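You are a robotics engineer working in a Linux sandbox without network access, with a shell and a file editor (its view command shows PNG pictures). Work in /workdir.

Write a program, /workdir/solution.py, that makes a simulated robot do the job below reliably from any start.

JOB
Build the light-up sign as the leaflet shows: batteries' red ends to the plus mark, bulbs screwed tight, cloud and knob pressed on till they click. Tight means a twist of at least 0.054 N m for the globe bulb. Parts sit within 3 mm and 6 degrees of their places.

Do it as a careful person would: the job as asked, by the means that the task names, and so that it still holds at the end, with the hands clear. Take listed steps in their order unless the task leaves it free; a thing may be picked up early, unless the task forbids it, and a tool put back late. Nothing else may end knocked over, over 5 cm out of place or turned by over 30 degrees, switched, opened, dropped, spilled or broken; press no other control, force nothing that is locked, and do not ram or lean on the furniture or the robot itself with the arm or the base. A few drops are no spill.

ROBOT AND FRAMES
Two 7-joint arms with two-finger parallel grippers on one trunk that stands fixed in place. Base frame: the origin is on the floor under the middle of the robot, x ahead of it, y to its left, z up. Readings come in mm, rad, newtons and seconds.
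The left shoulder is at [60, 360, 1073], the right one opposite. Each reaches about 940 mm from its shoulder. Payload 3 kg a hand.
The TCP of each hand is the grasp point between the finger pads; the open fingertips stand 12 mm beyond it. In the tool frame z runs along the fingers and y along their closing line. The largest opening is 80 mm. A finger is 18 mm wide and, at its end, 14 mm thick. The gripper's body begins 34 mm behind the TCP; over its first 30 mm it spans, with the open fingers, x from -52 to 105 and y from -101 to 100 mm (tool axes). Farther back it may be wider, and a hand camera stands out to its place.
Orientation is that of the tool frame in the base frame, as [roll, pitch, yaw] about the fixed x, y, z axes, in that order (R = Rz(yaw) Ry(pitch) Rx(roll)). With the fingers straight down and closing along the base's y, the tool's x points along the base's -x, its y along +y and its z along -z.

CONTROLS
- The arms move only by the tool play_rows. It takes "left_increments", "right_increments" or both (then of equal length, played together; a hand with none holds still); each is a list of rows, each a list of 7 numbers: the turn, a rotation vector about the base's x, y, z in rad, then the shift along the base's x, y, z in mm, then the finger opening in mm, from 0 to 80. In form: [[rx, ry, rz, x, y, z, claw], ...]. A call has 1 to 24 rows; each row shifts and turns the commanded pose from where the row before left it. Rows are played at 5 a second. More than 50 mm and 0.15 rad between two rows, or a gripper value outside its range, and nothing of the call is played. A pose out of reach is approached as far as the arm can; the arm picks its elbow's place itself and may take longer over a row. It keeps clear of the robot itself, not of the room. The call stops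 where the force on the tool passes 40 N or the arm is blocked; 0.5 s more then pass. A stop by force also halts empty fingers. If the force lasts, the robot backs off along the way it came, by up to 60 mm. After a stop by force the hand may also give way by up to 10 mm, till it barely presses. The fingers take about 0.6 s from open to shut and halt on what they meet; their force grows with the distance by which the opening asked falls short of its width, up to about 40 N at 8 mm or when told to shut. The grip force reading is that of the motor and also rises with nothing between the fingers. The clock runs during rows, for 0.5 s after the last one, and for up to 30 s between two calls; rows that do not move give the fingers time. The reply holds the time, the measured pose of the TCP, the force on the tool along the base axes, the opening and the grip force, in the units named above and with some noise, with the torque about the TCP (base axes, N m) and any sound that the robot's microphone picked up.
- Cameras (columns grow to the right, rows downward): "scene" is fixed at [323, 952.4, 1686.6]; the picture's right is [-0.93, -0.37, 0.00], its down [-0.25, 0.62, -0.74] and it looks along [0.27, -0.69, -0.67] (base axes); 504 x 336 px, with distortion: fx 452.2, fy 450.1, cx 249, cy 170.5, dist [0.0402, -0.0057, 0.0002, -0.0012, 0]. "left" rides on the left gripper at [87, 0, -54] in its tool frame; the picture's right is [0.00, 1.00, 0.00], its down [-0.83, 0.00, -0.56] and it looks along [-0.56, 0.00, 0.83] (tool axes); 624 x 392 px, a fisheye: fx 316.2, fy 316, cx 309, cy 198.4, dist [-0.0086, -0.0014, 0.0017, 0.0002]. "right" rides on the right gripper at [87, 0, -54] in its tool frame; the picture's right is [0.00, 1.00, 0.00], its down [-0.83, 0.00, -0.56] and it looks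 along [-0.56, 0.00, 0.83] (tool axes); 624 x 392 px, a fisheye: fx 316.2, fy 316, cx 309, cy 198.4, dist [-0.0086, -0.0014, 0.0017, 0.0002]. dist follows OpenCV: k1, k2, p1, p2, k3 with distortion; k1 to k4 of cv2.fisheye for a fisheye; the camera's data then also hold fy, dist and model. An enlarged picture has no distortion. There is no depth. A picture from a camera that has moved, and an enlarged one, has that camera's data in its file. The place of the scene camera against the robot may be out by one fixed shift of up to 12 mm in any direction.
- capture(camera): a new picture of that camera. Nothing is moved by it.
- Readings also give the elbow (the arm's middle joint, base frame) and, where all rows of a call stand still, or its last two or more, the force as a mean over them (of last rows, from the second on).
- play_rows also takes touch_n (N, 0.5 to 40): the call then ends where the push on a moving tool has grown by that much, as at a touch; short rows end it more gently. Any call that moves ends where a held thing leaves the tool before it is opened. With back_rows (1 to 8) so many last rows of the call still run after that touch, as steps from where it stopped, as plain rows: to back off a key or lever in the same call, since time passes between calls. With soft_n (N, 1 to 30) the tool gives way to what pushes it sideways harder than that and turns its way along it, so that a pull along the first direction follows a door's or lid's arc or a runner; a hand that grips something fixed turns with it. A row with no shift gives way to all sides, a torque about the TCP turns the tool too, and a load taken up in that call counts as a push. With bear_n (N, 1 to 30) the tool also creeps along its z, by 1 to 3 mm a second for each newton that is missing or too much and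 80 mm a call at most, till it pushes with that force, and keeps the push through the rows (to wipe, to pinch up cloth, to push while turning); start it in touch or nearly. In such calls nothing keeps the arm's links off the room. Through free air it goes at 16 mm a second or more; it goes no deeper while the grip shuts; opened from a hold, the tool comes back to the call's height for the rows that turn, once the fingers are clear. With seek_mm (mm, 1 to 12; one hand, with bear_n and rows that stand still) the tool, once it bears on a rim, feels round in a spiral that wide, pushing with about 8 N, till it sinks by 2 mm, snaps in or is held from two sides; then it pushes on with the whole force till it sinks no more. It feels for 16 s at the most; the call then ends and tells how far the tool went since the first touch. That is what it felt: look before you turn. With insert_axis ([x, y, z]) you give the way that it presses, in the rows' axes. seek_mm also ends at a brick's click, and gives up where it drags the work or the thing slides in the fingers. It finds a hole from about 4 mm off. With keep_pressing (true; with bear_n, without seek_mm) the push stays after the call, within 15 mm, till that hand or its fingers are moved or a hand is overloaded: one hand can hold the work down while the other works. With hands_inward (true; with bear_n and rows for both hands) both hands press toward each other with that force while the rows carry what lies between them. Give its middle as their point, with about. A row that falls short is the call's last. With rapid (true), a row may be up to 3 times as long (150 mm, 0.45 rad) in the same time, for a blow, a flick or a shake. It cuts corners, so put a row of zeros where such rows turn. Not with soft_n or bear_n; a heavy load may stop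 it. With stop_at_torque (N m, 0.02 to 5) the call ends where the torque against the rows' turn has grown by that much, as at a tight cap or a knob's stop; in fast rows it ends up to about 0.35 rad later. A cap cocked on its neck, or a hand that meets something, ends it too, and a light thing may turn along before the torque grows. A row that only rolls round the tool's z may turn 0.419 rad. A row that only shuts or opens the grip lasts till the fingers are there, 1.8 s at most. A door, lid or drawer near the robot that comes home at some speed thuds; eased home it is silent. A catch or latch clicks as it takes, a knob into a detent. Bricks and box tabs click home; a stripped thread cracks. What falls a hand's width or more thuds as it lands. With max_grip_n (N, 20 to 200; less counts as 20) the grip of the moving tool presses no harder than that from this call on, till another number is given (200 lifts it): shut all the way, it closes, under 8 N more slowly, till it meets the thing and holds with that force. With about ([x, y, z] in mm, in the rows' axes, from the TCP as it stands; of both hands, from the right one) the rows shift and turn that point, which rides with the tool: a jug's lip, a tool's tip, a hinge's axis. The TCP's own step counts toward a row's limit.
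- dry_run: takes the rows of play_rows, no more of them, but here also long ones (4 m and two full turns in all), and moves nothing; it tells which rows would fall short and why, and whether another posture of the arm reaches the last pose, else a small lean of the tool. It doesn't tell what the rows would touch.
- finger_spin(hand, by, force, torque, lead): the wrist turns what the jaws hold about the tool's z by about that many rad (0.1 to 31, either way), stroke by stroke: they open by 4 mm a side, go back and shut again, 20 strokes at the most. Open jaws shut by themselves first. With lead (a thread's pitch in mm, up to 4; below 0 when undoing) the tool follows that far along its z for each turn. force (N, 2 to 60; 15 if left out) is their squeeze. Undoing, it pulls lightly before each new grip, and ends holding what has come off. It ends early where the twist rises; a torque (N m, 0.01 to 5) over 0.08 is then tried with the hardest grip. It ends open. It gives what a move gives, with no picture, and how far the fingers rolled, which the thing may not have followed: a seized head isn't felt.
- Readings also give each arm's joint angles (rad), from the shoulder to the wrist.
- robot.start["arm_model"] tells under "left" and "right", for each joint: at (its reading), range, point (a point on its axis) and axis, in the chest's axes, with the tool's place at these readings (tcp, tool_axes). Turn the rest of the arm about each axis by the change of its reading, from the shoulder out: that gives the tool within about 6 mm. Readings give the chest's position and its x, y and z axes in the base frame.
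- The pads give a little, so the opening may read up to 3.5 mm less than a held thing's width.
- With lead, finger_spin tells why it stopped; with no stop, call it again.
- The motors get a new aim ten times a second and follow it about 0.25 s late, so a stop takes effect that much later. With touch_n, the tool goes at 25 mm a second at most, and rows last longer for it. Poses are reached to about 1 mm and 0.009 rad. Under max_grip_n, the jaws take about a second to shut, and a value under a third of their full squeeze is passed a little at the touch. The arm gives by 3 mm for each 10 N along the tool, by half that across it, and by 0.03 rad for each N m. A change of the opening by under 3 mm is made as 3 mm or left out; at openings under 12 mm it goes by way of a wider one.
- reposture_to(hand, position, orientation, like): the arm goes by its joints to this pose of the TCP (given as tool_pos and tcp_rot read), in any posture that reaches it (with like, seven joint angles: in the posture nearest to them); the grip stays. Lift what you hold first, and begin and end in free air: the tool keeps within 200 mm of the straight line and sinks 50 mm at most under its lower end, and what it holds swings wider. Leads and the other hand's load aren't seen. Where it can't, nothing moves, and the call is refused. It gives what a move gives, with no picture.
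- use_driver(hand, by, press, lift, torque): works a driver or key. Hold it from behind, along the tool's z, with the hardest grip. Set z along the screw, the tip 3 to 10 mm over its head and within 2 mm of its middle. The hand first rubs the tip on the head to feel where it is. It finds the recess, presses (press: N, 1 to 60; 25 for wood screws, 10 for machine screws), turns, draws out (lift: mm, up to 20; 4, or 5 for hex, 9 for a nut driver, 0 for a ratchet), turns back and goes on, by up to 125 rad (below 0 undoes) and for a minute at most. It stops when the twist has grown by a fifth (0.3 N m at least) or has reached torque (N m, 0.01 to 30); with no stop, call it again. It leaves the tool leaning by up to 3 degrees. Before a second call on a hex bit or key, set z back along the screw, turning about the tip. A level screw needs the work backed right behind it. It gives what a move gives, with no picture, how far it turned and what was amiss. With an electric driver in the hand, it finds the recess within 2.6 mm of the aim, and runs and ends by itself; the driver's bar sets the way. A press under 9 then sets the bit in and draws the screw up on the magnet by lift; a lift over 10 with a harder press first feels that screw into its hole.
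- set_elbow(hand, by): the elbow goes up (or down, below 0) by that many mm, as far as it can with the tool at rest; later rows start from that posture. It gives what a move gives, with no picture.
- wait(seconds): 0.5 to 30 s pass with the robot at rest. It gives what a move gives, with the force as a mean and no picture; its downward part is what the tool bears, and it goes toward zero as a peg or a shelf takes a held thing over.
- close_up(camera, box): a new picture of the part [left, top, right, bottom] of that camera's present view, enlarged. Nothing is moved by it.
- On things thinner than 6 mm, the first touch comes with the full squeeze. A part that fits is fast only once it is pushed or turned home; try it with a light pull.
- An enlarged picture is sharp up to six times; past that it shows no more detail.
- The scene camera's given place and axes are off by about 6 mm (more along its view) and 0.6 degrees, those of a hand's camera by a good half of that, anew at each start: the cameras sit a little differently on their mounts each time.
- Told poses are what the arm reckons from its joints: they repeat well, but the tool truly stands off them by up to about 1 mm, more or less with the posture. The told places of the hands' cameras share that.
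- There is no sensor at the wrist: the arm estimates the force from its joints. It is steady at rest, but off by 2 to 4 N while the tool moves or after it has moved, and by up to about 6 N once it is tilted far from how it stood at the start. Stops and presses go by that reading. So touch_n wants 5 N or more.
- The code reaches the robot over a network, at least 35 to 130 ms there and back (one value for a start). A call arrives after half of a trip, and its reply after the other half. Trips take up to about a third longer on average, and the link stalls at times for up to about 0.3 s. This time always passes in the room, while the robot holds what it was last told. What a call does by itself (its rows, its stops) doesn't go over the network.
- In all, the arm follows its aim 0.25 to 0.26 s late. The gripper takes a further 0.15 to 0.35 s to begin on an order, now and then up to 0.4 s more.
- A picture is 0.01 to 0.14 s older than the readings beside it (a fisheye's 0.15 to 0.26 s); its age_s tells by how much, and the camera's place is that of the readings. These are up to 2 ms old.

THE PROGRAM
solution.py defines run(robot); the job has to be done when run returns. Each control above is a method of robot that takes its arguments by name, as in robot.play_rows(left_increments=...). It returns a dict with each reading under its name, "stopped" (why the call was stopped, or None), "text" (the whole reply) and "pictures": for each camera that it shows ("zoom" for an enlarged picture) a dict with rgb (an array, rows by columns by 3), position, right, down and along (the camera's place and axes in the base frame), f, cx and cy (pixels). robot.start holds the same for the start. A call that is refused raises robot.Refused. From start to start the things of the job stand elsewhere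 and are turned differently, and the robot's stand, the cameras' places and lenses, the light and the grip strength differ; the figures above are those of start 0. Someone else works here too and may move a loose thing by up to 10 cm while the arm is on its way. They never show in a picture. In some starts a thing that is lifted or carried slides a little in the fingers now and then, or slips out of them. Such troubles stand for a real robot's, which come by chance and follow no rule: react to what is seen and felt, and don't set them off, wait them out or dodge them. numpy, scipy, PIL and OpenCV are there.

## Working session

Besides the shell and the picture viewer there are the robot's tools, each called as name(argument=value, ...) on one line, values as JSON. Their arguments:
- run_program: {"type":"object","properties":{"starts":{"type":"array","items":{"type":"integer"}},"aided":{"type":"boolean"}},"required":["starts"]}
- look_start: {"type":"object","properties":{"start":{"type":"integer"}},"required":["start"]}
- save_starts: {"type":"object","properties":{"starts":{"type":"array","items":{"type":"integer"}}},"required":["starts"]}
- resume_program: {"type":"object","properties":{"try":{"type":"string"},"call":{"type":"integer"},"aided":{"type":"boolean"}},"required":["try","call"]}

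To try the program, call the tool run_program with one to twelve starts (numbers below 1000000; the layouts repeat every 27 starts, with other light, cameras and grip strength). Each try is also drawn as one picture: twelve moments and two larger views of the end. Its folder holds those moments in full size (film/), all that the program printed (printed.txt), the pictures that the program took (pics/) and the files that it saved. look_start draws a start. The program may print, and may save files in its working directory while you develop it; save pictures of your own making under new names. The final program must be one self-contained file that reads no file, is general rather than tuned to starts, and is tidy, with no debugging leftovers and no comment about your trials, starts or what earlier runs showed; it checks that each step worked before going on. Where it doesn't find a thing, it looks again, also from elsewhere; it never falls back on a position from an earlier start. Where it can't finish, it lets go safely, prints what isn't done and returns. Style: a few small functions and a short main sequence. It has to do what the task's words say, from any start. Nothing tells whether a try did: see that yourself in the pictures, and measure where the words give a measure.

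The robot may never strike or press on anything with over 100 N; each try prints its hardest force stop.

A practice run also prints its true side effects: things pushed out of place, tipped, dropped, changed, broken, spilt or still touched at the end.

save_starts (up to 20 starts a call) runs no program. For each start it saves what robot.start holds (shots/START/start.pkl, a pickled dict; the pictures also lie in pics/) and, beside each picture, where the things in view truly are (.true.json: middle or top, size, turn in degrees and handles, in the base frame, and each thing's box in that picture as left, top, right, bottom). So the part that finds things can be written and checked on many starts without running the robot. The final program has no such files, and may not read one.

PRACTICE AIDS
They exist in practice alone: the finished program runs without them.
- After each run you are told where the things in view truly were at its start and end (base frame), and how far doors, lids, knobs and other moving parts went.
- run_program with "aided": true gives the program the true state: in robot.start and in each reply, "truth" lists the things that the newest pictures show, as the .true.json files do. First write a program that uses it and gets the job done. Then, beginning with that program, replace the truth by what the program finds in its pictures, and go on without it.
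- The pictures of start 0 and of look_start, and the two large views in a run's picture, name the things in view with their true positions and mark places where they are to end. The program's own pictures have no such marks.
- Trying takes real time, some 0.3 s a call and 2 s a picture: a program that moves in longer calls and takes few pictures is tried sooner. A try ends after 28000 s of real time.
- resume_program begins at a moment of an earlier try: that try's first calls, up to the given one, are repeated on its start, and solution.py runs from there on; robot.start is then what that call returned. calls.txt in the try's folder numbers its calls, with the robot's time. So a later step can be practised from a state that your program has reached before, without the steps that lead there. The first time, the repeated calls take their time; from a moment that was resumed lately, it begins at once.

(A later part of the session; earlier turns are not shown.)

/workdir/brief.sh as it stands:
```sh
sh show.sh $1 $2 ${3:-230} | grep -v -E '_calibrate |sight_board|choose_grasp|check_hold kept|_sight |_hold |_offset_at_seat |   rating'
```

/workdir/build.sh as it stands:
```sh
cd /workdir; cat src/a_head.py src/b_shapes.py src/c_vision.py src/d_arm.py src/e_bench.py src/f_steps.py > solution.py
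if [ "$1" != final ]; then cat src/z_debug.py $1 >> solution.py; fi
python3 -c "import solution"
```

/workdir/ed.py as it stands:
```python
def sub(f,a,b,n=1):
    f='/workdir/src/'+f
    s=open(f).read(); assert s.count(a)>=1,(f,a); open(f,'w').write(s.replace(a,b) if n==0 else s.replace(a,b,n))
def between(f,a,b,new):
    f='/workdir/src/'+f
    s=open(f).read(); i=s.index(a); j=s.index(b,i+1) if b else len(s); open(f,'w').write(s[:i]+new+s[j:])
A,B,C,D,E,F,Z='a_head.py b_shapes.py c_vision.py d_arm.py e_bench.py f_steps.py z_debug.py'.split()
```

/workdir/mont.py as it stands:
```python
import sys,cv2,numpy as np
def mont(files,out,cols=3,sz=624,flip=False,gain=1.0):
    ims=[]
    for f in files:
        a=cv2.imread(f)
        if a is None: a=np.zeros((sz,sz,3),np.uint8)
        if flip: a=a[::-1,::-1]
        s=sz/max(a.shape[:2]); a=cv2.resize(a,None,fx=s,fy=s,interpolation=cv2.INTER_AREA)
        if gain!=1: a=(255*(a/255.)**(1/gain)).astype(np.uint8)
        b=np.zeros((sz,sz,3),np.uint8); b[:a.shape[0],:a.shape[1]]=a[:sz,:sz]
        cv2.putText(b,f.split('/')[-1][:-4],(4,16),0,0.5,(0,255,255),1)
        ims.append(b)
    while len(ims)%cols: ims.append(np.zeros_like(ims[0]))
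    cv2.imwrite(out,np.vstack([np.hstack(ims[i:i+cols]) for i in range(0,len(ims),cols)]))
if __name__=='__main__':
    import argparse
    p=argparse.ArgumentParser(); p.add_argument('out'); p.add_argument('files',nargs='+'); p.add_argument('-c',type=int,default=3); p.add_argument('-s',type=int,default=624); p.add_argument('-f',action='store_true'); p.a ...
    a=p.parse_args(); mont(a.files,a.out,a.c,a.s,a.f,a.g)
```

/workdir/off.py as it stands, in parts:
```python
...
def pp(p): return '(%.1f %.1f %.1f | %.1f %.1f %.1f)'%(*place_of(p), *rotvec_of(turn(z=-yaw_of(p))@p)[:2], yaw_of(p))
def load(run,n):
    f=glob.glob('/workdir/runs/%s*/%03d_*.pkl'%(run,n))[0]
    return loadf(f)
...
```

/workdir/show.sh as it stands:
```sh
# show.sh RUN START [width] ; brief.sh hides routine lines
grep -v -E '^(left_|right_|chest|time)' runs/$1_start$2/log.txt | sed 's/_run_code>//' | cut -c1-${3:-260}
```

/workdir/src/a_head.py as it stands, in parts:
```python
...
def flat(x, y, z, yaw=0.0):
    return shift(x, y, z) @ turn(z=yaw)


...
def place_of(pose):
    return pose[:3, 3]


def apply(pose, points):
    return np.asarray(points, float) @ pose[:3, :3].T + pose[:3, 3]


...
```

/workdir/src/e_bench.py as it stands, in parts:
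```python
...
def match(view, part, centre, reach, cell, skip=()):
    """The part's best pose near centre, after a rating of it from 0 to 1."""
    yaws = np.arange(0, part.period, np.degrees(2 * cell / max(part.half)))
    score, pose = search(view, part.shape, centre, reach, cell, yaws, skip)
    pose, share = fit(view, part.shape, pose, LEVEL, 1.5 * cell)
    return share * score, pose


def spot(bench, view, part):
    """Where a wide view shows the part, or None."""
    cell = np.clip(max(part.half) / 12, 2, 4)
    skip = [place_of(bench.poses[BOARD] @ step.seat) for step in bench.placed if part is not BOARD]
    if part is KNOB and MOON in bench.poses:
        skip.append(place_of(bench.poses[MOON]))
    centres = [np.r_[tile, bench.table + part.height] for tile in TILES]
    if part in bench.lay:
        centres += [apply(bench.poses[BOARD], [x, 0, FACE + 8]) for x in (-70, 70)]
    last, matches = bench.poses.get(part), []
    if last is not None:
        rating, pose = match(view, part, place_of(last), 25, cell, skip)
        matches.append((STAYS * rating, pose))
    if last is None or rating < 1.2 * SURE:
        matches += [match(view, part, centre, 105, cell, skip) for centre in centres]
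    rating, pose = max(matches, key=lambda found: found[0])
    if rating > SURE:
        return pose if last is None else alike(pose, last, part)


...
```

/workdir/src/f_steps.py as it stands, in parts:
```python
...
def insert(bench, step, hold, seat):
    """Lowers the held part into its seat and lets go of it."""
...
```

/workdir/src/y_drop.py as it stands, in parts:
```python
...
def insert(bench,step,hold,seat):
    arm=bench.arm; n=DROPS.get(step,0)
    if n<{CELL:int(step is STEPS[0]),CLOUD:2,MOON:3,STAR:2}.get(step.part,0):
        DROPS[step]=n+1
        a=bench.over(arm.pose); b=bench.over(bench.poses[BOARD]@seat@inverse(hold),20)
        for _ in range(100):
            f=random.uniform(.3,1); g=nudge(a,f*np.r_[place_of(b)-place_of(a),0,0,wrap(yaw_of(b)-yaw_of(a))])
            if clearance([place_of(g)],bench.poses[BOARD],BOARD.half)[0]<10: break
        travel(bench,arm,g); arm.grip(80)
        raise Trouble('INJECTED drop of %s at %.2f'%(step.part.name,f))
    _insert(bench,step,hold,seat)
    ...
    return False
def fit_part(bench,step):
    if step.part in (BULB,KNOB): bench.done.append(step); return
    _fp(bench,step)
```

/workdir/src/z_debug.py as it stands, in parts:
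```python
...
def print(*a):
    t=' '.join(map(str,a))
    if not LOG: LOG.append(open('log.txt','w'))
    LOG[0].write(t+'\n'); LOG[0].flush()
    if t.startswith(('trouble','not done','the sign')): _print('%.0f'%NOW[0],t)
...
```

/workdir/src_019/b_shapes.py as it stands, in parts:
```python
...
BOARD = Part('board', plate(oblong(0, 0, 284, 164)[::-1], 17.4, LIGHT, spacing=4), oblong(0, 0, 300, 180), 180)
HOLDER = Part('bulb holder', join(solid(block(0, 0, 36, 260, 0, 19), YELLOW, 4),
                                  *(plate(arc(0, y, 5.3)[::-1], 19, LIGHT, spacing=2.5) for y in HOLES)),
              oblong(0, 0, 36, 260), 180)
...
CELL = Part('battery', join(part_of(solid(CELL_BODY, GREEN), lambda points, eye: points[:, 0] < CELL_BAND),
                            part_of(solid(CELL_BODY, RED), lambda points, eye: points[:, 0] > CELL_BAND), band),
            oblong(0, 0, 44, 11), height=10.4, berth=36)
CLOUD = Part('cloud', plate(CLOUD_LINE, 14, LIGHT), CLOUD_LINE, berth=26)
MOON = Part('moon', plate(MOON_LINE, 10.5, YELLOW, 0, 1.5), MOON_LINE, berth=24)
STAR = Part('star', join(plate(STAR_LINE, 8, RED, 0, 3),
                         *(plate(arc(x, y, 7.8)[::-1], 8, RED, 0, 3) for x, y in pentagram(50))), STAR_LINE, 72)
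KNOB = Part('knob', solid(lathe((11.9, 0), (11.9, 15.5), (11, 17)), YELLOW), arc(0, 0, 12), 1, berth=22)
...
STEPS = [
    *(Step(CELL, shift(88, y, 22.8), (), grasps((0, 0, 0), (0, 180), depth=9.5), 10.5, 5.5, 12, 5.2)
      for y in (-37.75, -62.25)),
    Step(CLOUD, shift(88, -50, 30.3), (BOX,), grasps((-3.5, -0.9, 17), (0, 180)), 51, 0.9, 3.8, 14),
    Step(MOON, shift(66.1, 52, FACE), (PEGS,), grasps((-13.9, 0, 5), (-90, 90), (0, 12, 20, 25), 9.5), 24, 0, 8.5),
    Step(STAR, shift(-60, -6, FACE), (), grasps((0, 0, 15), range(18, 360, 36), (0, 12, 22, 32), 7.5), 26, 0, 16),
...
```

```bash
cd /workdir && for s in 136 138 140 142 143; do echo "== $s"; sh show.sh 020 $s 200 | awk '/INJECTED/{f=1} f' | grep -E "trouble|sight |shut_on|retrieve|TOUCH|stopped|make_room|offset_at_seat [0-9i]|insert " | grep -v "_sight" | tail -n 22 | cut -c1-190; done
```

```text
== 136
trouble: INJECTED drop of battery at 0.61
73.9 sight battery (672.0 -0.8 745.5 | 0.0 0.0 -88.9) [0.3s]
   77.7 reach_for>feel>move (671.8 -0.0 786.7 | 0.3 -0.0 -89.0) F[ 0.6 -0.6  0.7] op 22.3: stopped in row 14 (left hand): TOUCH
   78.8 reach_for>feel>move (672.1 0.1 786.6 | 0.4 0.1 -89.0) F[ 0.9 -1.   2.6] op 22.3: stopped in row 3 (left hand): TOUCH
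trouble: the fingers do not get down by the battery
88.6 sight battery (672.0 -0.7 745.5 | 0.0 0.0 -89.0) [0.4s]
   92.4 reach_for>feel>move (673.1 -0.5 787.0 | -0.1 -0.0 -88.8) F[ 0.3 -0.5  0.6] op 22.7: stopped in row 14 (left hand): TOUCH
   93.4 reach_for>feel>move (673.3 -0.5 787.0 | -0.1 -0.0 -88.8) F[ 0.7 -0.4  1.7] op 22.7: stopped in row 2 (left hand): TOUCH
trouble: the fingers do not get down by the battery
103.3 sight battery (672.2 -0.9 745.5 | 0.0 0.0 -88.9) [0.3s]
   107.1 reach_for>feel>move (673.1 -1.7 787.0 | 0.1 0.2 -88.4) F[ 0.6 -1.4  0.8] op 22.9: stopped in row 14 (left hand): TOUCH
   108.2 reach_for>feel>move (673.2 -1.5 786.9 | 0.3 0.1 -88.7) F[ 0.8 -0.2  0.3] op 22.9: stopped in row 3 (left hand): TOUCH
trouble: the fingers do not get down by the battery
117.9 sight battery (672.0 -0.7 745.5 | 0.0 0.0 -88.9) [0.3s]
   121.5 reach_for>feel>move (672.8 -0.6 787.0 | -0.2 -0.0 -89.3) F[ 1.7 -1.6  1.4] op 22.9: stopped in row 14 (left hand): TOUCH
   122.6 reach_for>feel>move (673.7 -0.8 786.8 | 0.0 0.1 -89.3) F[ 0.8 -0.7  2.1] op 22.9: stopped in row 2 (left hand): TOUCH
trouble: the fingers do not get down by the battery
132.5 sight battery (671.9 -0.7 745.5 | 0.0 0.0 -88.9) [0.4s]
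   136.3 reach_for>feel>move (672.9 -1.0 786.8 | -0.1 -0.0 -89.1) F[ 0.3 -1.8  1.4] op 22.3: stopped in row 14 (left hand): TOUCH
   137.3 reach_for>feel>move (673.2 -1.0 786.7 | 0.1 -0.0 -89.1) F[ 0.9 -1.1  0.6] op 22.3: stopped in row 3 (left hand): TOUCH
trouble: the fingers do not get down by the battery
== 138
trouble: the cloud is not where it was
320.6 sight cloud False [3.3s]
trouble: the cloud is not where it was
332.5 sight cloud False [3.2s]
trouble: the cloud is not where it was
345.7 sight cloud False [3.2s]
trouble: the cloud is not where it was
   360.6 slide>feel>move (701.8 51.0 803.8 | 0.3 0.2 -88.7) F[-1.7 -0.2  0.9] op 19.4: stopped in row 11 (left hand): TOUCH
   361.8 slide>feel>move (701.5 50.8 803.8 | 0.3 0.2 -88.7) F[-1.5  1.2  1.2] op 19.4: stopped in row 3 (left hand): TOUCH
trouble: the board is not where it was
   377.6 slide>feel>move (701.5 51.6 803.7 | 0.3 -0.1 -89.2) F[-0.5  0.2  0.8] op 19.6: stopped in row 11 (left hand): TOUCH
   378.7 slide>feel>move (702.4 51.3 803.7 | 0.3 -0.1 -89.2) F[-1.2  1.1  1.6] op 19.6: stopped in row 3 (left hand): TOUCH
trouble: the board is not where it was
   394.6 slide>feel>move (700.8 51.4 803.7 | 0.0 -0.0 -89.0) F[-1.4  0.6  0.9] op 19.4: stopped in row 11 (left hand): TOUCH
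   395.7 slide>feel>move (701.6 51.2 803.8 | 0.0 -0.0 -89.0) F[-3.3  0.7  1.3] op 19.4: stopped in row 3 (left hand): TOUCH
trouble: the board is not where it was
   411.3 slide>feel>move (701.3 52.5 803.4 | -0.2 -0.0 -89.1) F[-1.3  1.2  0.5] op 19.6: stopped in row 11 (left hand): TOUCH
   412.4 slide>feel>move (701.3 52.5 803.4 | -0.3 -0.0 -89.1) F[-0.9  0.4  1.9] op 19.6: stopped in row 3 (left hand): TOUCH
trouble: the board is not where it was
   428.4 slide>feel>move (702.1 51.3 803.6 | 0.0 0.2 -89.2) F[-1.4 -0.4  0.7] op 19.4: stopped in row 11 (left hand): TOUCH
   429.4 slide>feel>move (701.7 51.6 803.6 | -0.1 0.2 -89.1) F[-1.7  0.8 -0.1] op 19.4: stopped in row 3 (left hand): TOUCH
trouble: the board is not where it was
== 140
238.2 sight cloud (764.8 79.8 763.6 | 12.3 11.9 -135.7) [3.2s]
   248.3 retrieve>feel>move (764.5 83.0 782.9 | 0.1 0.1 -135.7) F[ 1.4 -1.8  2.8] op 63.0: stopped in row 14 (left hand): TOUCH
251.0 shut_on True 51.8 of 51.0 at (764.1 82.7 782.8 | -0.1 -0.0 -135.8) [0.0s]
   261.2 put_back>feel>move (610.2 225.8 759.6 | -0.1 0.2 -67.7) F[ 2.  -1.5  2.4] op 51.8: stopped in row 18 (left hand): TOUCH
264.7 retrieve (609.9 226.9 758.0 | -0.2 0.2 -67.6) [0.0s]
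trouble: the cloud lay askew
276.1 sight cloud (614.8 221.5 736.7 | 8.9 1.0 -64.7) [3.1s]
287.0 shut_on True 51.1 of 51.0 at (612.0 223.4 752.6 | -0.0 -0.0 -64.4) [0.0s]
297.9 retrieve (610.6 226.9 757.7 | -0.0 -0.0 -67.8) [0.0s]
trouble: the cloud lay askew
309.2 sight cloud (613.0 225.1 737.0 | 8.9 1.0 -66.0) [3.1s]
320.0 shut_on True 51.5 of 51.0 at (609.1 227.2 752.8 | -0.2 -0.0 -65.7) [0.0s]
330.8 retrieve (610.3 227.0 758.2 | -0.2 -0.0 -68.0) [0.0s]
trouble: the cloud lay askew
342.1 sight cloud (613.5 225.1 737.0 | 8.8 1.4 -67.1) [3.0s]
352.9 shut_on True 51.5 of 51.0 at (609.8 227.1 753.0 | -0.2 -0.0 -67.1) [0.0s]
363.8 retrieve (610.7 225.9 758.7 | 0.1 -0.0 -67.9) [0.0s]
trouble: the cloud lay askew
374.7 sight cloud (613.1 224.6 738.0 | 8.6 2.0 -67.0) [2.8s]
385.4 shut_on True 51.7 of 51.0 at (610.2 226.6 754.5 | -0.0 -0.0 -67.2) [0.0s]
396.3 retrieve (610.8 226.4 758.6 | -0.0 -0.0 -67.7) [0.0s]
trouble: the cloud lay askew
== 142
142.9 shut_on False 0.0 of 10.5 at (722.0 -30.9 787.4 | -0.0 0.1 -79.4) [0.0s]
144.3 retrieve (721.6 -30.5 787.4 | -0.0 0.1 -79.4) [0.0s]
trouble: the battery lay askew
153.3 sight battery (721.3 -27.2 769.0 | 18.3 6.0 -80.7) [3.2s]
163.2 shut_on True 9.0 of 10.5 at (721.7 -27.3 778.1 | -0.2 0.4 -80.9) [0.0s]
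   172.2 put_back>feel>move (623.4 60.4 763.1 | 0.0 -0.3 -87.7) F[-1.8  0.5 -0.7] op 9.0: stopped in row 18 (left hand): TOUCH
175.7 retrieve (623.2 60.9 763.2 | 0.5 0.2 -87.8) [0.0s]
trouble: the battery lay askew
185.7 sight battery (623.6 61.0 751.1 | 0.0 0.0 -87.9) [0.3s]
191.5 shut_on True 9.0 of 10.5 at (624.0 60.4 760.3 | 0.2 -0.1 -87.9) [0.0s]
   027_insert insert>insert>sight_board 0.90 (776.7 66.6 740.7 | 0.0 0.0 -85.3) d (0.5 1.5 0.0 | 0.0 0.0 -0.8)
205.3 insert battery at (0.0 0.0 4.7 | -0.2 1.0 0.1) [0.3s]
   028_offset_at_seat fit_part>place>offset_at_seat 0.86 (723.5 -26.2 769.0 | 0.0 0.0 -85.2) d (0.3 -0.1 0.0 | 0.0 0.0 -0.2)
208.3 offset_at_seat 0.32 [0.3s]
224.6 sight cloud (617.2 186.5 740.7 | 0.0 0.0 -70.6) [0.3s]
231.0 shut_on True 50.0 of 51.0 at (615.9 189.9 757.2 | -0.2 0.1 -70.6) [0.0s]
trouble: INJECTED drop of cloud at 0.98
trouble: the hand does not get there
trouble: the hand does not get there
trouble: the hand does not get there
trouble: the hand does not get there
trouble: the hand does not get there
== 143
155.9 sight battery (741.9 -12.6 764.8 | -1.0 -3.6 -95.6) [3.3s]
   164.6 retrieve>feel>move (742.6 -12.3 780.8 | 0.1 0.2 -95.8) F[1.2 0.6 0.8] op 22.5: stopped in row 15 (left hand): TOUCH
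   165.8 retrieve>feel>move (742.2 -12.6 780.9 | -0.3 -0.0 -95.3) F[1.2 0.7 1.5] op 22.4: stopped in row 2 (left hand): TOUCH
167.0 shut_on True 8.7 of 10.5 at (742.4 -12.8 780.9 | -0.2 -0.1 -95.3) [0.0s]
   176.2 put_back>feel>move (638.5 44.6 764.3 | -0.0 -0.0 -79.9) F[ 0.2  0.9 -0.7] op 8.7: stopped in row 18 (left hand): TOUCH
   177.2 put_back>feel>move (638.6 44.6 764.2 | 0.2 -0.2 -79.6) F[ 0.6  0.8 -0.9] op 8.7: stopped in row 1 (left hand): TOUCH
179.7 retrieve (638.6 44.6 764.2 | 0.2 -0.2 -79.6) [0.0s]
trouble: the battery lay askew
189.4 sight battery (637.4 46.6 750.3 | 0.0 0.0 -79.6) [0.3s]
195.3 shut_on True 9.0 of 10.5 at (636.3 47.1 759.6 | 0.0 -0.3 -79.8) [0.0s]
   027_insert insert>insert>sight_board 0.87 (800.5 72.1 739.9 | 0.0 0.0 -95.5) d (-1.4 0.5 0.0 | 0.0 0.0 -0.4)
   207.8 insert>feel>move (755.6 -10.8 782.2 | 0.5 0.1 -96.1) F[ 1.3 -0.1 -0.3] op 9.0: stopped in row 16 (left hand): TOUCH
   209.6 insert>feel>move (755.6 -10.8 782.3 | 0.2 0.4 -95.4) F[ 1.5 -0.4 -0.3] op 9.0: stopped in row 5 (left hand): TOUCH
210.8 insert battery at (0.5 1.2 10.2 | -0.1 1.1 0.4) [0.3s]
   028_offset_at_seat fit_part>place>offset_at_seat 0.86 (755.1 -15.2 768.2 | 0.0 0.0 -95.2) d (3.0 0.6 0.0 | 0.0 0.0 0.4)
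214.0 offset_at_seat 3.21 [0.3s]
trouble: the battery does not sit in its place
223.6 sight battery (756.0 -9.4 775.7 | -1.7 -0.2 -95.2) [3.1s]
232.9 shut_on True 9.0 of 10.5 at (755.7 -9.5 785.2 | -0.0 -0.3 -95.3) [0.0s]
   243.3 put_back>feel>move (638.0 46.4 763.8 | 0.1 -0.0 -79.2) F[-0.7 -0.4  0.3] op 9.0: stopped in row 17 (left hand): TOUCH
246.9 retrieve (637.4 47.2 762.8 | -0.2 -0.3 -79.7) [0.0s]
trouble: the battery lay askew
```

```bash
cd /workdir && f() { ls runs/020_start$1/*_$2*.jpg | tail -n $3 | head -1; }; python3 mont.py /tmp/m.png $(f 136 sight 1) $(f 138 sight 1) $(f 138 survey 1) $(f 140 sight 5) $(f 140 sight 1) $(f 142 survey 1) $(f 142 sight 1) $(f 143 sight 1) $(f 143 offset 1) -c 3 -s 430
```

```text
(no output)
```

View /tmp/m.png

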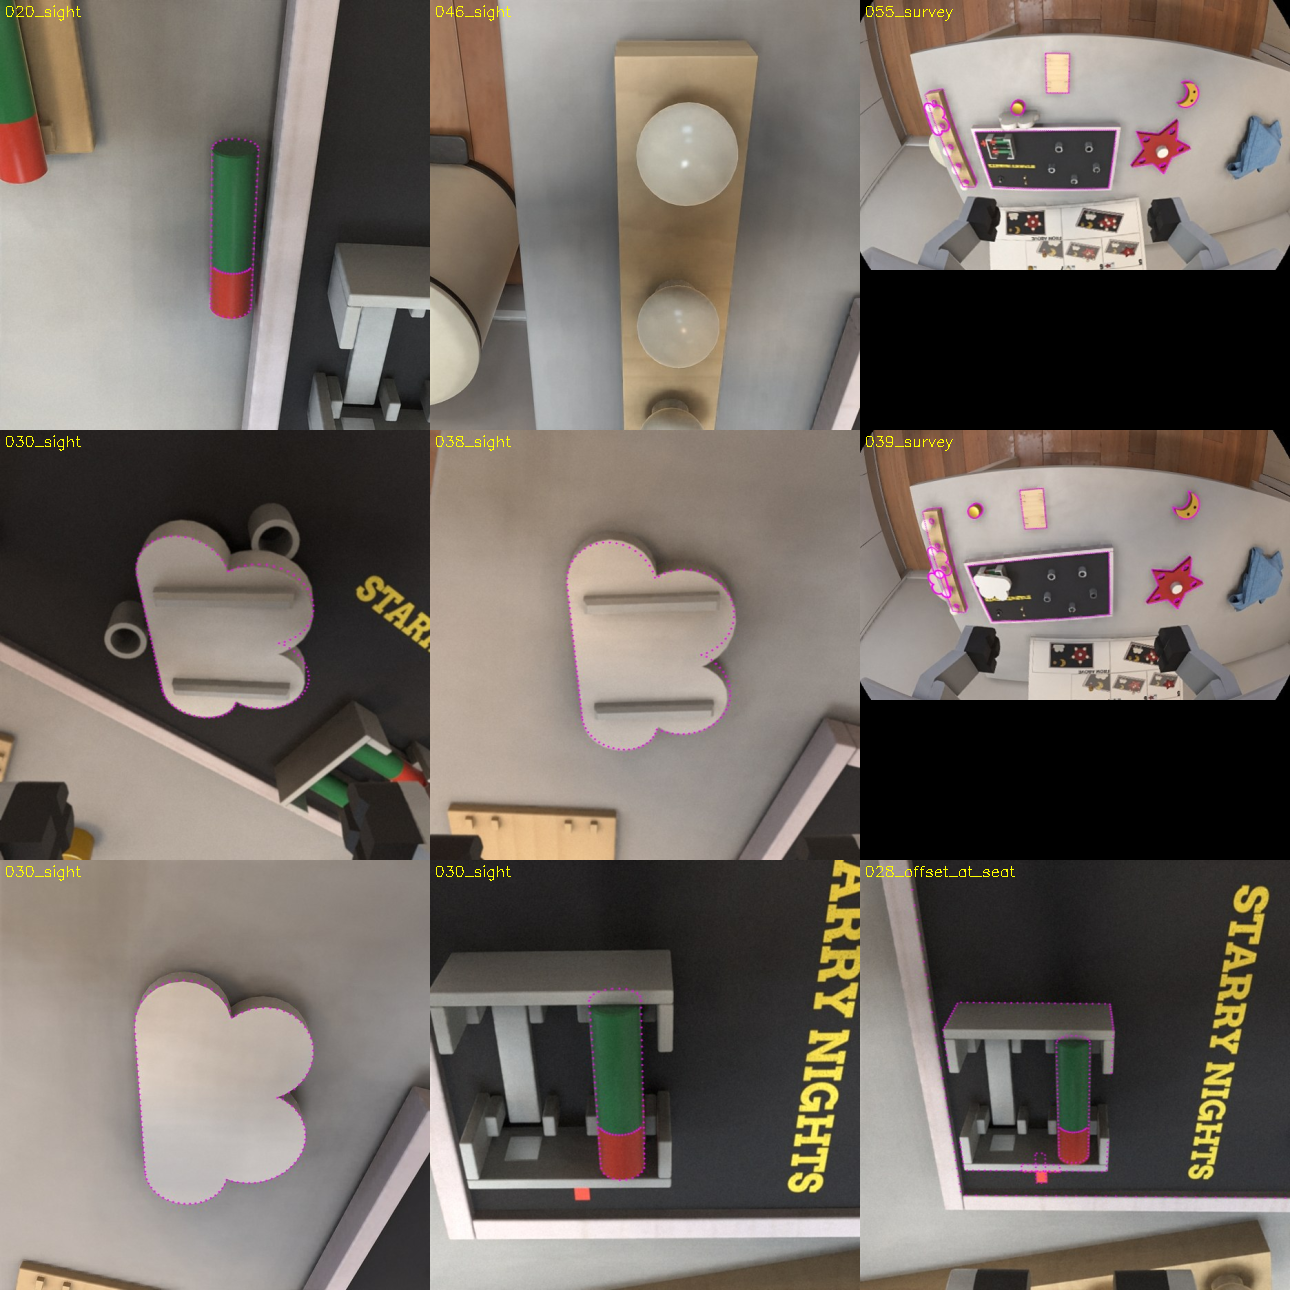

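```bash
cd /workdir && sh show.sh 020 143 230 | grep -v "ratings\|   rating" | cut -c1-215
```

```text
4.8 survey board(808 68 -96) holder(707 -145 97) rest(618 38 100) star(748 333 58) cloud(593 185 -74) moon(626 288 -121) knob(632 -41 0) battery(597 35 -80) [8.6s]
   002_calibrate prepare>prepare>calibrate 1.00 (805.0 69.0 744.8 | 0.0 0.0 -96.0) d (2.0 -0.2 -1.2 | 0.0 0.0 0.1)
   003_calibrate prepare>prepare>calibrate 1.00 (803.7 69.0 744.1 | 0.0 0.0 -96.0) d (3.7 -0.2 -1.9 | 0.0 0.0 0.1)
   004_calibrate prepare>prepare>calibrate 1.00 (803.6 71.5 744.7 | 0.0 0.0 -95.9) d (2.2 2.1 -1.3 | 0.0 0.0 0.2)
   005_calibrate prepare>prepare>calibrate 1.00 (804.2 73.2 744.8 | 0.0 0.0 -96.0) d (0.4 0.5 -1.2 | 0.0 0.0 0.1)
   006_calibrate prepare>prepare>calibrate 1.00 (805.9 73.0 744.8 | 0.0 0.0 -96.0) d (0.2 0.7 -1.2 | 0.0 0.0 0.1)
30.1 calibrate (array([ 2.05, -2.19,  4.25,  0.07,  0.02, -0.18]), np.float64(739.8703022935864)) [1.0s]
36.4 survey board(804 72 -96) holder(706 -139 97) rest(617 41 100) star(744 332 58) cloud(591 186 -74) moon(623 287 -121) knob(630 -37 0) battery(596 38 -79) [6.3s]
44.4 survey board(804 72 -96) holder(706 -139 97) rest(616 41 100) star(744 332 58) cloud(591 186 -74) moon(623 288 -116) knob(630 -37 1) battery(596 38 -79) [1.0s]
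44.4 best_stand board (804.2 71.7 739.9 | 0.0 0.0 -95.8) -> (798.2 71.7 739.9 | 0.0 0.0 -95.8) cost 0.0 [0.1s]
   009_slide bring_seats>slide>sight_board 0.86 (805.3 71.6 739.9 | 0.0 0.0 -95.8) d (0.2 -0.4 0.0 | 0.0 0.0 0.1)
64.9 survey board(799 72 -96) holder(706 -139 97) rest(617 41 100) star(744 332 58) cloud(591 186 -74) moon(623 288 -117) knob(633 -40 0) battery(596 38 -79) [0.8s]
64.9 choose_grasp battery room 62 (596.0 38.0 759.8 | 0.0 0.0 -79.2) roll -3 short 0 seat (752.8 -11.8 772.2 | 0.0 0.0 -95.5) short 0 [0.0s]
69.2 sight battery (596.7 37.7 750.3 | 0.0 0.0 -79.8) [0.3s]
75.2 shut_on True 8.8 of 10.5 at (597.0 38.9 760.3 | -0.1 0.5 -79.7) [0.0s]
   012_hold fit_part>place>take 0.83 (597.1 37.2 750.3 | 0.0 0.0 -79.7) d (0.6 0.4 0.0 | 0.0 0.0 0.1)
75.2 take battery hold (1.8 -0.2 -10.0 | 0.1 -0.5 0.0) op 8.8 [0.1s]
trouble: INJECTED drop of battery at 0.99
88.8 survey board(799 72 -96) holder(706 -139 97) rest(617 42 100) star(744 333 58) cloud(591 186 -74) moon(624 288 -121) knob(630 -37 0) battery(638 46 -79) [1.9s]
88.8 choose_grasp battery room 39 (637.5 45.9 759.8 | 0.0 0.0 -78.5) roll -5 short 0 seat (752.8 -11.6 772.2 | 0.0 0.0 -95.6) short 0 [0.0s]
94.3 sight battery (638.3 45.0 750.3 | 0.0 0.0 -79.7) [0.3s]
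100.4 shut_on True 8.8 of 10.5 at (637.6 45.8 759.4 | -0.1 -0.0 -79.8) [0.0s]
   015_hold fit_part>place>take 0.89 (637.9 44.3 750.3 | 0.0 0.0 -79.5) d (0.6 -0.5 0.0 | 0.0 0.0 0.2)
100.4 take battery hold (1.5 0.1 -9.1 | 0.1 -0.0 0.3) op 8.8 [0.1s]
   016_hold insert>insert>check_hold 0.85 (752.0 -12.1 855.0 | -0.1 -0.4 -95.7) d (0.7 -0.3 -0.4 | -0.1 -0.5 -0.1)
104.6 check_hold kept (0.0 -0.3 0.1 | -0.1 -0.5 -0.1) [0.1s]
   017_insert insert>insert>sight_board 0.87 (799.6 71.9 739.9 | 0.0 0.0 -95.6) d (-1.2 0.5 0.0 | 0.0 0.0 -0.3)
   111.8 insert>feel>move (754.6 -10.7 785.7 | -0.0 0.8 -95.9) F[2.2 0.5 0.7] op 8.8: stopped in row 12 (left hand): TOUCH
   113.9 insert>feel>move (754.0 -11.0 785.5 | -0.3 0.5 -95.9) F[2.4 0.7 0.2] op 8.8: stopped in row 7 (left hand): TOUCH
   116.4 place>insert>insert (754.2 -10.8 782.2 | -0.1 0.3 -95.9) F[ 2.1  1.3 -0.1] op 8.8: the left tool went since the first touch: [-0.3, 0.2, -3.0] / heard: snap / stopped in row 3 (left hand): it sank and bears
117.8 insert battery at (0.3 0.7 10.4 | 0.0 0.3 -0.0) [0.4s]
   018_offset_at_seat place>offset_at_seat>sight_board 0.88 (799.7 71.7 739.9 | 0.0 0.0 -95.7) d (-1.3 0.0 0.0 | 0.0 0.0 -0.1)
   018_offset_at_seat fit_part>place>offset_at_seat 0.69 (754.4 -8.7 768.2 | 0.0 0.0 -94.3) d (-3.5 0.6 0.0 | 0.0 0.0 1.4)
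121.0 offset_at_seat 3.92 [0.3s]
trouble: the battery does not sit in its place
125.5 survey board(799 72 -96) holder(706 -139 97) rest(616 41 100) star(744 332 58) cloud(591 186 -74) moon(623 288 -121) knob(633 -40 0) battery(741 -11 -98) [2.2s]
125.5 choose_grasp battery room 13 (740.6 -11.4 777.7 | 0.0 0.0 -97.9) roll -24 short 0 seat (752.6 -11.6 772.2 | 0.0 0.0 -95.6) short 0 [0.0s]
131.8 sight battery (741.6 -11.2 765.5 | 17.7 -3.4 -95.4) [3.1s]
   140.4 retrieve>feel>move (741.3 -11.1 780.7 | 0.0 -0.1 -95.4) F[0.7 0.4 0. ] op 22.1: stopped in row 15 (left hand): TOUCH
   141.8 retrieve>feel>move (741.7 -11.0 780.6 | 0.2 0.1 -95.4) F[ 0.2 -0.3 -0.1] op 22.0: stopped in row 2 (left hand): TOUCH
   142.9 retrieve>shut_on>grip (742.3 -11.4 784.5 | 0.3 -0.0 -95.4) F[ 0.7 -1.3  0.3] op 0.0: stopped in row 1 (left hand): the force on the tool passed its limit at 54 N (the readings are from after the stop); the 
142.9 shut_on False 0.0 of 10.5 at (742.3 -11.4 784.5 | 0.3 -0.0 -95.4) [0.0s]
144.3 retrieve (742.0 -11.8 783.1 | 0.2 0.1 -95.4) [0.0s]
trouble: the battery lay askew
149.8 survey board(799 72 -96) holder(706 -139 97) rest(616 41 100) star(744 332 58) cloud(591 186 -74) moon(623 288 -116) knob(632 -40 0) battery(746 -15 -100) [2.0s]
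149.8 choose_grasp battery room 17 (745.9 -14.6 771.4 | 0.0 0.0 -99.7) roll -26 short 0 seat (753.3 -11.8 772.2 | 0.0 0.0 -95.6) short 0 [0.0s]
155.9 sight battery (741.9 -12.6 764.8 | -1.0 -3.6 -95.6) [3.3s]
   164.6 retrieve>feel>move (742.6 -12.3 780.8 | 0.1 0.2 -95.8) F[1.2 0.6 0.8] op 22.5: stopped in row 15 (left hand): TOUCH
   165.8 retrieve>feel>move (742.2 -12.6 780.9 | -0.3 -0.0 -95.3) F[1.2 0.7 1.5] op 22.4: stopped in row 2 (left hand): TOUCH
167.0 shut_on True 8.7 of 10.5 at (742.4 -12.8 780.9 | -0.2 -0.1 -95.3) [0.0s]
   176.2 put_back>feel>move (638.5 44.6 764.3 | -0.0 -0.0 -79.9) F[ 0.2  0.9 -0.7] op 8.7: stopped in row 18 (left hand): TOUCH
   177.2 put_back>feel>move (638.6 44.6 764.2 | 0.2 -0.2 -79.6) F[ 0.6  0.8 -0.9] op 8.7: stopped in row 1 (left hand): TOUCH
179.7 retrieve (638.6 44.6 764.2 | 0.2 -0.2 -79.6) [0.0s]
trouble: the battery lay askew
184.9 survey board(800 72 -95) holder(706 -139 97) rest(616 41 100) star(744 333 58) cloud(591 186 -74) moon(623 288 -116) knob(633 -40 0) battery(637 47 -78) [0.9s]
184.9 choose_grasp battery room 42 (636.6 47.1 759.8 | 0.0 0.0 -78.3) roll -5 short 0 seat (754.0 -11.7 772.2 | 0.0 0.0 -95.5) short 0 [0.0s]
189.4 sight battery (637.4 46.6 750.3 | 0.0 0.0 -79.6) [0.3s]
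195.3 shut_on True 9.0 of 10.5 at (636.3 47.1 759.6 | 0.0 -0.3 -79.8) [0.0s]
   025_hold fit_part>place>take 0.83 (636.8 45.5 750.3 | 0.0 0.0 -79.5) d (1.0 -0.8 0.0 | 0.0 0.0 0.1)
195.3 take battery hold (1.6 0.2 -9.3 | -0.0 0.3 0.3) op 9.0 [0.1s]
   026_hold insert>insert>check_hold 0.87 (753.0 -12.7 854.9 | 0.1 -0.7 -95.3) d (0.4 -0.4 -0.9 | -0.3 -0.7 -0.1)
199.6 check_hold kept (0.0 -0.5 -0.6 | -0.3 -0.7 -0.1) [0.1s]
   027_insert insert>insert>sight_board 0.87 (800.5 72.1 739.9 | 0.0 0.0 -95.5) d (-1.4 0.5 0.0 | 0.0 0.0 -0.4)
   207.8 insert>feel>move (755.6 -10.8 782.2 | 0.5 0.1 -96.1) F[ 1.3 -0.1 -0.3] op 9.0: stopped in row 16 (left hand): TOUCH
   209.6 insert>feel>move (755.6 -10.8 782.3 | 0.2 0.4 -95.4) F[ 1.5 -0.4 -0.3] op 9.0: stopped in row 5 (left hand): TOUCH
210.8 insert battery at (0.5 1.2 10.2 | -0.1 1.1 0.4) [0.3s]
   028_offset_at_seat place>offset_at_seat>sight_board 0.87 (800.9 71.8 739.9 | 0.0 0.0 -95.6) d (-1.2 0.2 0.0 | 0.0 0.0 -0.1)
   028_offset_at_seat fit_part>place>offset_at_seat 0.86 (755.1 -15.2 768.2 | 0.0 0.0 -95.2) d (3.0 0.6 0.0 | 0.0 0.0 0.4)
214.0 offset_at_seat 3.21 [0.3s]
trouble: the battery does not sit in its place
218.4 survey board(800 73 -95) holder(706 -139 97) rest(615 41 100) star(744 332 58) cloud(591 186 -74) moon(623 288 -116) knob(632 -41 0) battery(760 -13 -96) [0.9s]
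218.4 choose_grasp battery room 31 (759.5 -13.4 777.7 | 0.0 0.0 -96.5) roll -23 short 2 seat (753.9 -11.5 772.2 | 0.0 0.0 -95.4) short 0 [0.0s]
223.6 sight battery (756.0 -9.4 775.7 | -1.7 -0.2 -95.2) [3.1s]
232.9 shut_on True 9.0 of 10.5 at (755.7 -9.5 785.2 | -0.0 -0.3 -95.3) [0.0s]
   243.3 put_back>feel>move (638.0 46.4 763.8 | 0.1 -0.0 -79.2) F[-0.7 -0.4  0.3] op 9.0: stopped in row 17 (left hand): TOUCH
246.9 retrieve (637.4 47.2 762.8 | -0.2 -0.3 -79.7) [0.0s]
trouble: the battery lay askew
252.3 survey board(800 73 -95) holder(706 -139 97) rest(615 41 100) star(744 333 58) cloud(591 186 -74) moon(623 288 -121) knob(633 -39 0) battery(636 45 -79) [0.9s]
252.3 best_stand board (799.9 72.7 739.9 | 0.0 0.0 -95.5) -> (805.2 72.3 739.9 | 0.0 0.0 -95.7) cost 0.0 [0.1s]
   032_slide slide_back>slide>sight_board 0.86 (800.7 72.1 739.9 | 0.0 0.0 -95.5) d (0.6 0.9 0.0 | 0.0 0.0 -0.3)
275.0 survey board(805 72 -96) holder(706 -139 97) rest(615 41 100) star(744 333 58) cloud(591 186 -74) moon(623 288 -120) knob(632 -41 0) battery(636 45 -79) [0.7s]
not done: battery, battery, cloud, moon, star, bulb, bulb, bulb, bulb, bulb, knob
```

```bash
cd /workdir && python3 - <<'E'
from ed import *
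between(E,"def spot(","    centres = [np.r_",'''def decoys(bench, part):
    """The places of other things that might be taken for the part."""
    places = [place_of(bench.poses[BOARD] @ step.seat) for step in bench.placed if part is not BOARD]
    if part is KNOB and MOON in bench.poses:
        places.append(place_of(bench.poses[MOON]))
    if part is CLOUD and HOLDER in bench.poses:
        places += [apply(bench.poses[HOLDER], [0, y, 25]) for y in range(-130, 131, 10)]
    return places


def spot(bench, view, part):
    """Where a wide view shows the part, or None."""
    cell, skip = np.clip(max(part.half) / 12, 2, 4), decoys(bench, part)
''')
sub(B,"(-90, 90), (0, 12, 20, 25), 9.5), 24, 0, 8.5)","(-90, 90), (0, 12, 20, 25), 8), 24, 0, 8.5)")
E
grep -n "survey" runs/020_start142/log.txt | sed -n '8,12p' | cut -c1-200; grep -n "ratings" runs/020_start142/log.txt | tail -7 | cut -c1-200; ls runs/020_start142/*survey.jpg | tail -9;  grep -n "survey board" runs/020_start138/log.txt | tail -9 | cut -c1-200; ls runs/020_start138/*survey.jpg | tail -16
```

```text
70:181.1 survey board(775 65 -85) holder(715 -151 87) rest(601 59 92) star(770 359 4) cloud(616 185 -70) moon(583 337 -129) knob(597 -49 -6) battery(623 60 -88) [0.9s]
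87:220.7 survey board(777 66 -85) holder(716 -151 87) rest(602 59 92) star(771 359 5) cloud(616 185 -70) moon(583 336 -129) knob(597 -49 -5) [0.8s]
96:243.7 survey board(776 66 -85) holder(715 -151 87) rest(602 59 92) star(770 359 4) cloud(763 -188 176) moon(583 337 -126) knob(597 -49 -6) [1.2s]
102:256.6 survey board(777 66 -85) holder(716 -151 87) rest(602 59 92) star(770 359 4) cloud(764 -188 176) moon(583 336 -129) knob(597 -49 -6) [1.4s]
108:269.8 survey board(777 68 -84) holder(718 -150 88) rest(603 60 93) star(768 361 5) cloud(766 -187 179) moon(582 337 -129) knob(599 -48 -6) [1.2s]
97:   ratings board 0.82 holder 0.52 rest 0.60 star 0.67 cloud 0.43 moon 0.76 knob 0.84
103:   ratings board 0.81 holder 0.49 rest 0.60 star 0.68 cloud 0.40 moon 0.79 knob 0.83
109:   ratings board 0.82 holder 0.52 rest 0.60 star 0.65 cloud 0.43 moon 0.78 knob 0.84
115:   ratings board 0.83 holder 0.51 rest 0.60 star 0.63 cloud 0.37 moon 0.80 knob 0.83
121:   ratings board 0.84 holder 0.52 rest 0.58 star 0.67 cloud 0.41 moon 0.80 knob 0.84
127:   ratings board 0.82 holder 0.49 rest 0.60 star 0.67 cloud 0.41 moon 0.79 knob 0.84
131:   ratings board 0.80 holder 0.52 rest 0.60 star 0.66 cloud 0.43 moon 0.79 knob 0.84
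runs/020_start142/023_survey.jpg
runs/020_start142/029_survey.jpg
runs/020_start142/032_survey.jpg
runs/020_start142/033_survey.jpg
runs/020_start142/034_survey.jpg
runs/020_start142/035_survey.jpg
runs/020_start142/036_survey.jpg
runs/020_start142/037_survey.jpg
runs/020_start142/039_survey.jpg
104:303.9 survey board(786 73 -89) holder(745 -143 93) rest(596 103 89) star(759 325 2) cloud(677 -158 2) moon(624 350 -92) knob(658 28 -0) [1.5s]
115:315.5 survey board(786 73 -89) holder(746 -143 93) rest(596 103 89) star(759 325 2) cloud(677 -158 3) moon(624 350 -91) knob(660 27 -0) [1.5s]
126:327.5 survey board(786 73 -89) holder(745 -143 93) rest(596 103 89) star(759 325 2) cloud(677 -158 3) moon(624 350 -91) knob(657 29 -1) [1.4s]
137:339.2 survey board(786 73 -89) holder(745 -143 93) rest(596 103 89) star(759 325 3) cloud(677 -157 2) moon(624 350 -91) knob(657 29 -0) [1.5s]
148:352.4 survey board(786 73 -89) holder(745 -143 93) rest(596 103 89) star(758 325 2) cloud(676 -158 2) moon(624 350 -91) knob(659 27 -0) [1.4s]
155:369.1 survey board(786 73 -89) holder(745 -143 93) rest(596 103 89) star(759 325 2) cloud(677 -157 2) moon(624 351 -91) knob(659 28 -0) [1.5s]
162:386.3 survey board(786 73 -89) holder(745 -143 93) rest(596 103 89) star(758 325 2) cloud(677 -157 2) moon(624 350 -91) knob(658 28 -1) [1.4s]
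169:403.1 survey board(786 73 -89) holder(743 -143 93) rest(596 103 89) star(759 325 3) cloud(675 -159 -2) moon(624 350 -91) knob(659 28 -1) [1.2s]
176:419.9 survey board(786 73 -89) holder(745 -143 93) rest(596 103 89) star(758 325 2) cloud(677 -158 2) moon(624 350 -91) knob(659 27 -1) [1.5s]
runs/020_start138/027_survey.jpg
runs/020_start138/030_survey.jpg
runs/020_start138/032_survey.jpg
runs/020_start138/035_survey.jpg
runs/020_start138/036_survey.jpg
runs/020_start138/037_survey.jpg
runs/020_start138/038_survey.jpg
runs/020_start138/039_survey.jpg
runs/020_start138/041_survey.jpg
runs/020_start138/043_survey.jpg
runs/020_start138/045_survey.jpg
runs/020_start138/047_survey.jpg
runs/020_start138/049_survey.jpg
runs/020_start138/051_survey.jpg
runs/020_start138/053_survey.jpg
runs/020_start138/055_survey.jpg
```

```bash
cd /workdir && cat > /tmp/t.py <<'E'
import sys; sys.path.insert(0,'/workdir')
from off import *
import types
for run,n,t,board,holder in (('020_start142',32,740.7,(776,66,-85),(715,-151,87)),('020_start138',35,740.5,(786,73,-89),(745,-143,93)),('020_start138',36,740.5,(786,73,-89),(745,-143,93)),('020_start138',37,740.5,(786,73,-89),(745,-143,93)),('020_start138',38,740.5,(786,73,-89),(745,-143,93))):
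    v=load(run,n)
    b=types.SimpleNamespace(table=t,placed=STEPS[:2],lay={CLOUD:0},poses={BOARD:flat(*board[:2],t,board[2]),HOLDER:flat(*holder[:2],t,holder[2]),CLOUD:flat(616,185,t,-70)})
    p=spot(b,v,CLOUD); print(run,n,p is not None and pp(p))
    for sk in (decoys(b,CLOUD),decoys(b,CLOUD)[2:]):
      for h in (22,35):
        print('  ',h,[(round(float(r),2),pp(p)) for r,p in [match(v,CLOUD,apply(b.poses[BOARD],[x,0,h]),105,3.3,sk) for x in (-70,70)]])
E
python3 /tmp/t.py
```

```text
020_start142 32 (763.1 -188.1 740.7 | 0.0 0.0 176.4)
   22 [(0.22, '(865.1 62.7 762.7 | 0.0 0.0 -85.6)'), (0.25, '(744.2 -41.4 762.7 | 0.0 0.0 -160.2)')]
   35 [(0.2, '(851.6 52.3 775.7 | 0.0 0.0 97.5)'), (0.31, '(744.1 -34.3 775.7 | 0.0 0.0 -143.5)')]
   22 [(0.22, '(865.1 62.7 762.7 | 0.0 0.0 -85.6)'), (0.59, '(749.2 -30.2 762.7 | 0.0 0.0 -99.4)')]
   35 [(0.2, '(851.6 52.3 775.7 | 0.0 0.0 97.5)'), (0.69, '(739.8 -23.3 775.7 | 0.0 0.0 -98.8)')]
020_start138 35 False
   22 [(0.25, '(736.3 235.7 762.5 | 0.0 0.0 0.7)'), (0.18, '(862.6 -80.3 762.5 | 0.0 0.0 -33.3)')]
   35 [(0.24, '(719.6 232.4 775.5 | 0.0 0.0 0.8)'), (0.21, '(845.5 -69.3 775.5 | 0.0 0.0 -31.7)')]
   22 [(0.25, '(736.3 235.7 762.5 | 0.0 0.0 0.7)'), (0.27, '(760.1 -11.8 762.5 | 0.0 0.0 91.3)')]
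   35 [(0.24, '(719.6 232.4 775.5 | 0.0 0.0 0.8)'), (0.33, '(747.8 -4.0 775.5 | 0.0 0.0 91.3)')]
020_start138 36 False
   22 [(0.36, '(866.3 60.1 762.5 | 0.0 0.0 -87.9)'), (0.34, '(866.0 70.9 762.5 | 0.0 0.0 -88.5)')]
   35 [(0.31, '(844.0 53.2 775.5 | 0.0 0.0 97.3)'), (0.32, '(848.1 53.5 775.5 | 0.0 0.0 -88.3)')]
   22 [(0.36, '(866.3 60.1 762.5 | 0.0 0.0 -87.9)'), (0.34, '(866.0 70.9 762.5 | 0.0 0.0 -88.5)')]
   35 [(0.31, '(844.0 53.2 775.5 | 0.0 0.0 97.3)'), (0.32, '(848.1 53.5 775.5 | 0.0 0.0 -88.3)')]
020_start138 37 False
   22 [(0.26, '(871.3 90.2 762.5 | 0.0 0.0 -90.6)'), (0.31, '(732.7 -40.8 762.5 | 0.0 0.0 2.4)')]
   35 [(0.27, '(855.5 99.8 775.5 | 0.0 0.0 -90.3)'), (0.29, '(777.3 -100.5 775.5 | 0.0 0.0 -41.6)')]
   22 [(0.26, '(871.3 90.2 762.5 | 0.0 0.0 -90.6)'), (0.31, '(732.7 -40.8 762.5 | 0.0 0.0 2.4)')]
   35 [(0.27, '(855.5 99.8 775.5 | 0.0 0.0 -90.3)'), (0.29, '(777.3 -100.5 775.5 | 0.0 0.0 -41.6)')]
020_start138 38 False
   22 [(0.18, '(880.1 182.3 762.5 | 0.0 0.0 96.3)'), (0.21, '(737.4 -61.6 762.5 | 0.0 0.0 178.8)')]
   35 [(0.16, '(873.5 147.3 775.5 | 0.0 0.0 96.1)'), (0.18, '(768.9 -38.2 775.5 | 0.0 0.0 2.6)')]
   22 [(0.18, '(880.1 182.3 762.5 | 0.0 0.0 96.3)'), (0.21, '(737.4 -61.6 762.5 | 0.0 0.0 178.8)')]
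   35 [(0.16, '(873.5 147.3 775.5 | 0.0 0.0 96.1)'), (0.18, '(768.9 -38.2 775.5 | 0.0 0.0 2.6)')]
```

```bash
cd /workdir && python3 - <<'E'
from ed import *
between(E,"def decoys(","def spot(",'''def decoys(bench, part):
    """The places of other things that might be taken for a small part."""
    places = [place_of(bench.poses[BOARD] @ step.seat) for step in bench.placed if part in (CELL, KNOB)]
    if part is KNOB and MOON in bench.poses:
        places.append(place_of(bench.poses[MOON]))
    return places


''')
s=open('/workdir/src/y_drop.py').read()
s=s.replace("{CELL:int(step is STEPS[0]),CLOUD:2,MOON:3,STAR:2}","{MOON:5,STAR:2}")
s=s.replace("def fit_part(bench,step):\n","def fit_part(bench,step):\n    if step.part is CELL: bench.done.append(step); return\n")
open('/workdir/src/y_drop.py','w').write(s)
E
sh build.sh src/y_drop.py; python3 /tmp/t.py | grep start
```

```text
020_start142 32 (749.3 -30.3 762.7 | 0.0 0.0 -100.4)
020_start138 35 False
020_start138 36 False
020_start138 37 False
020_start138 38 False
```

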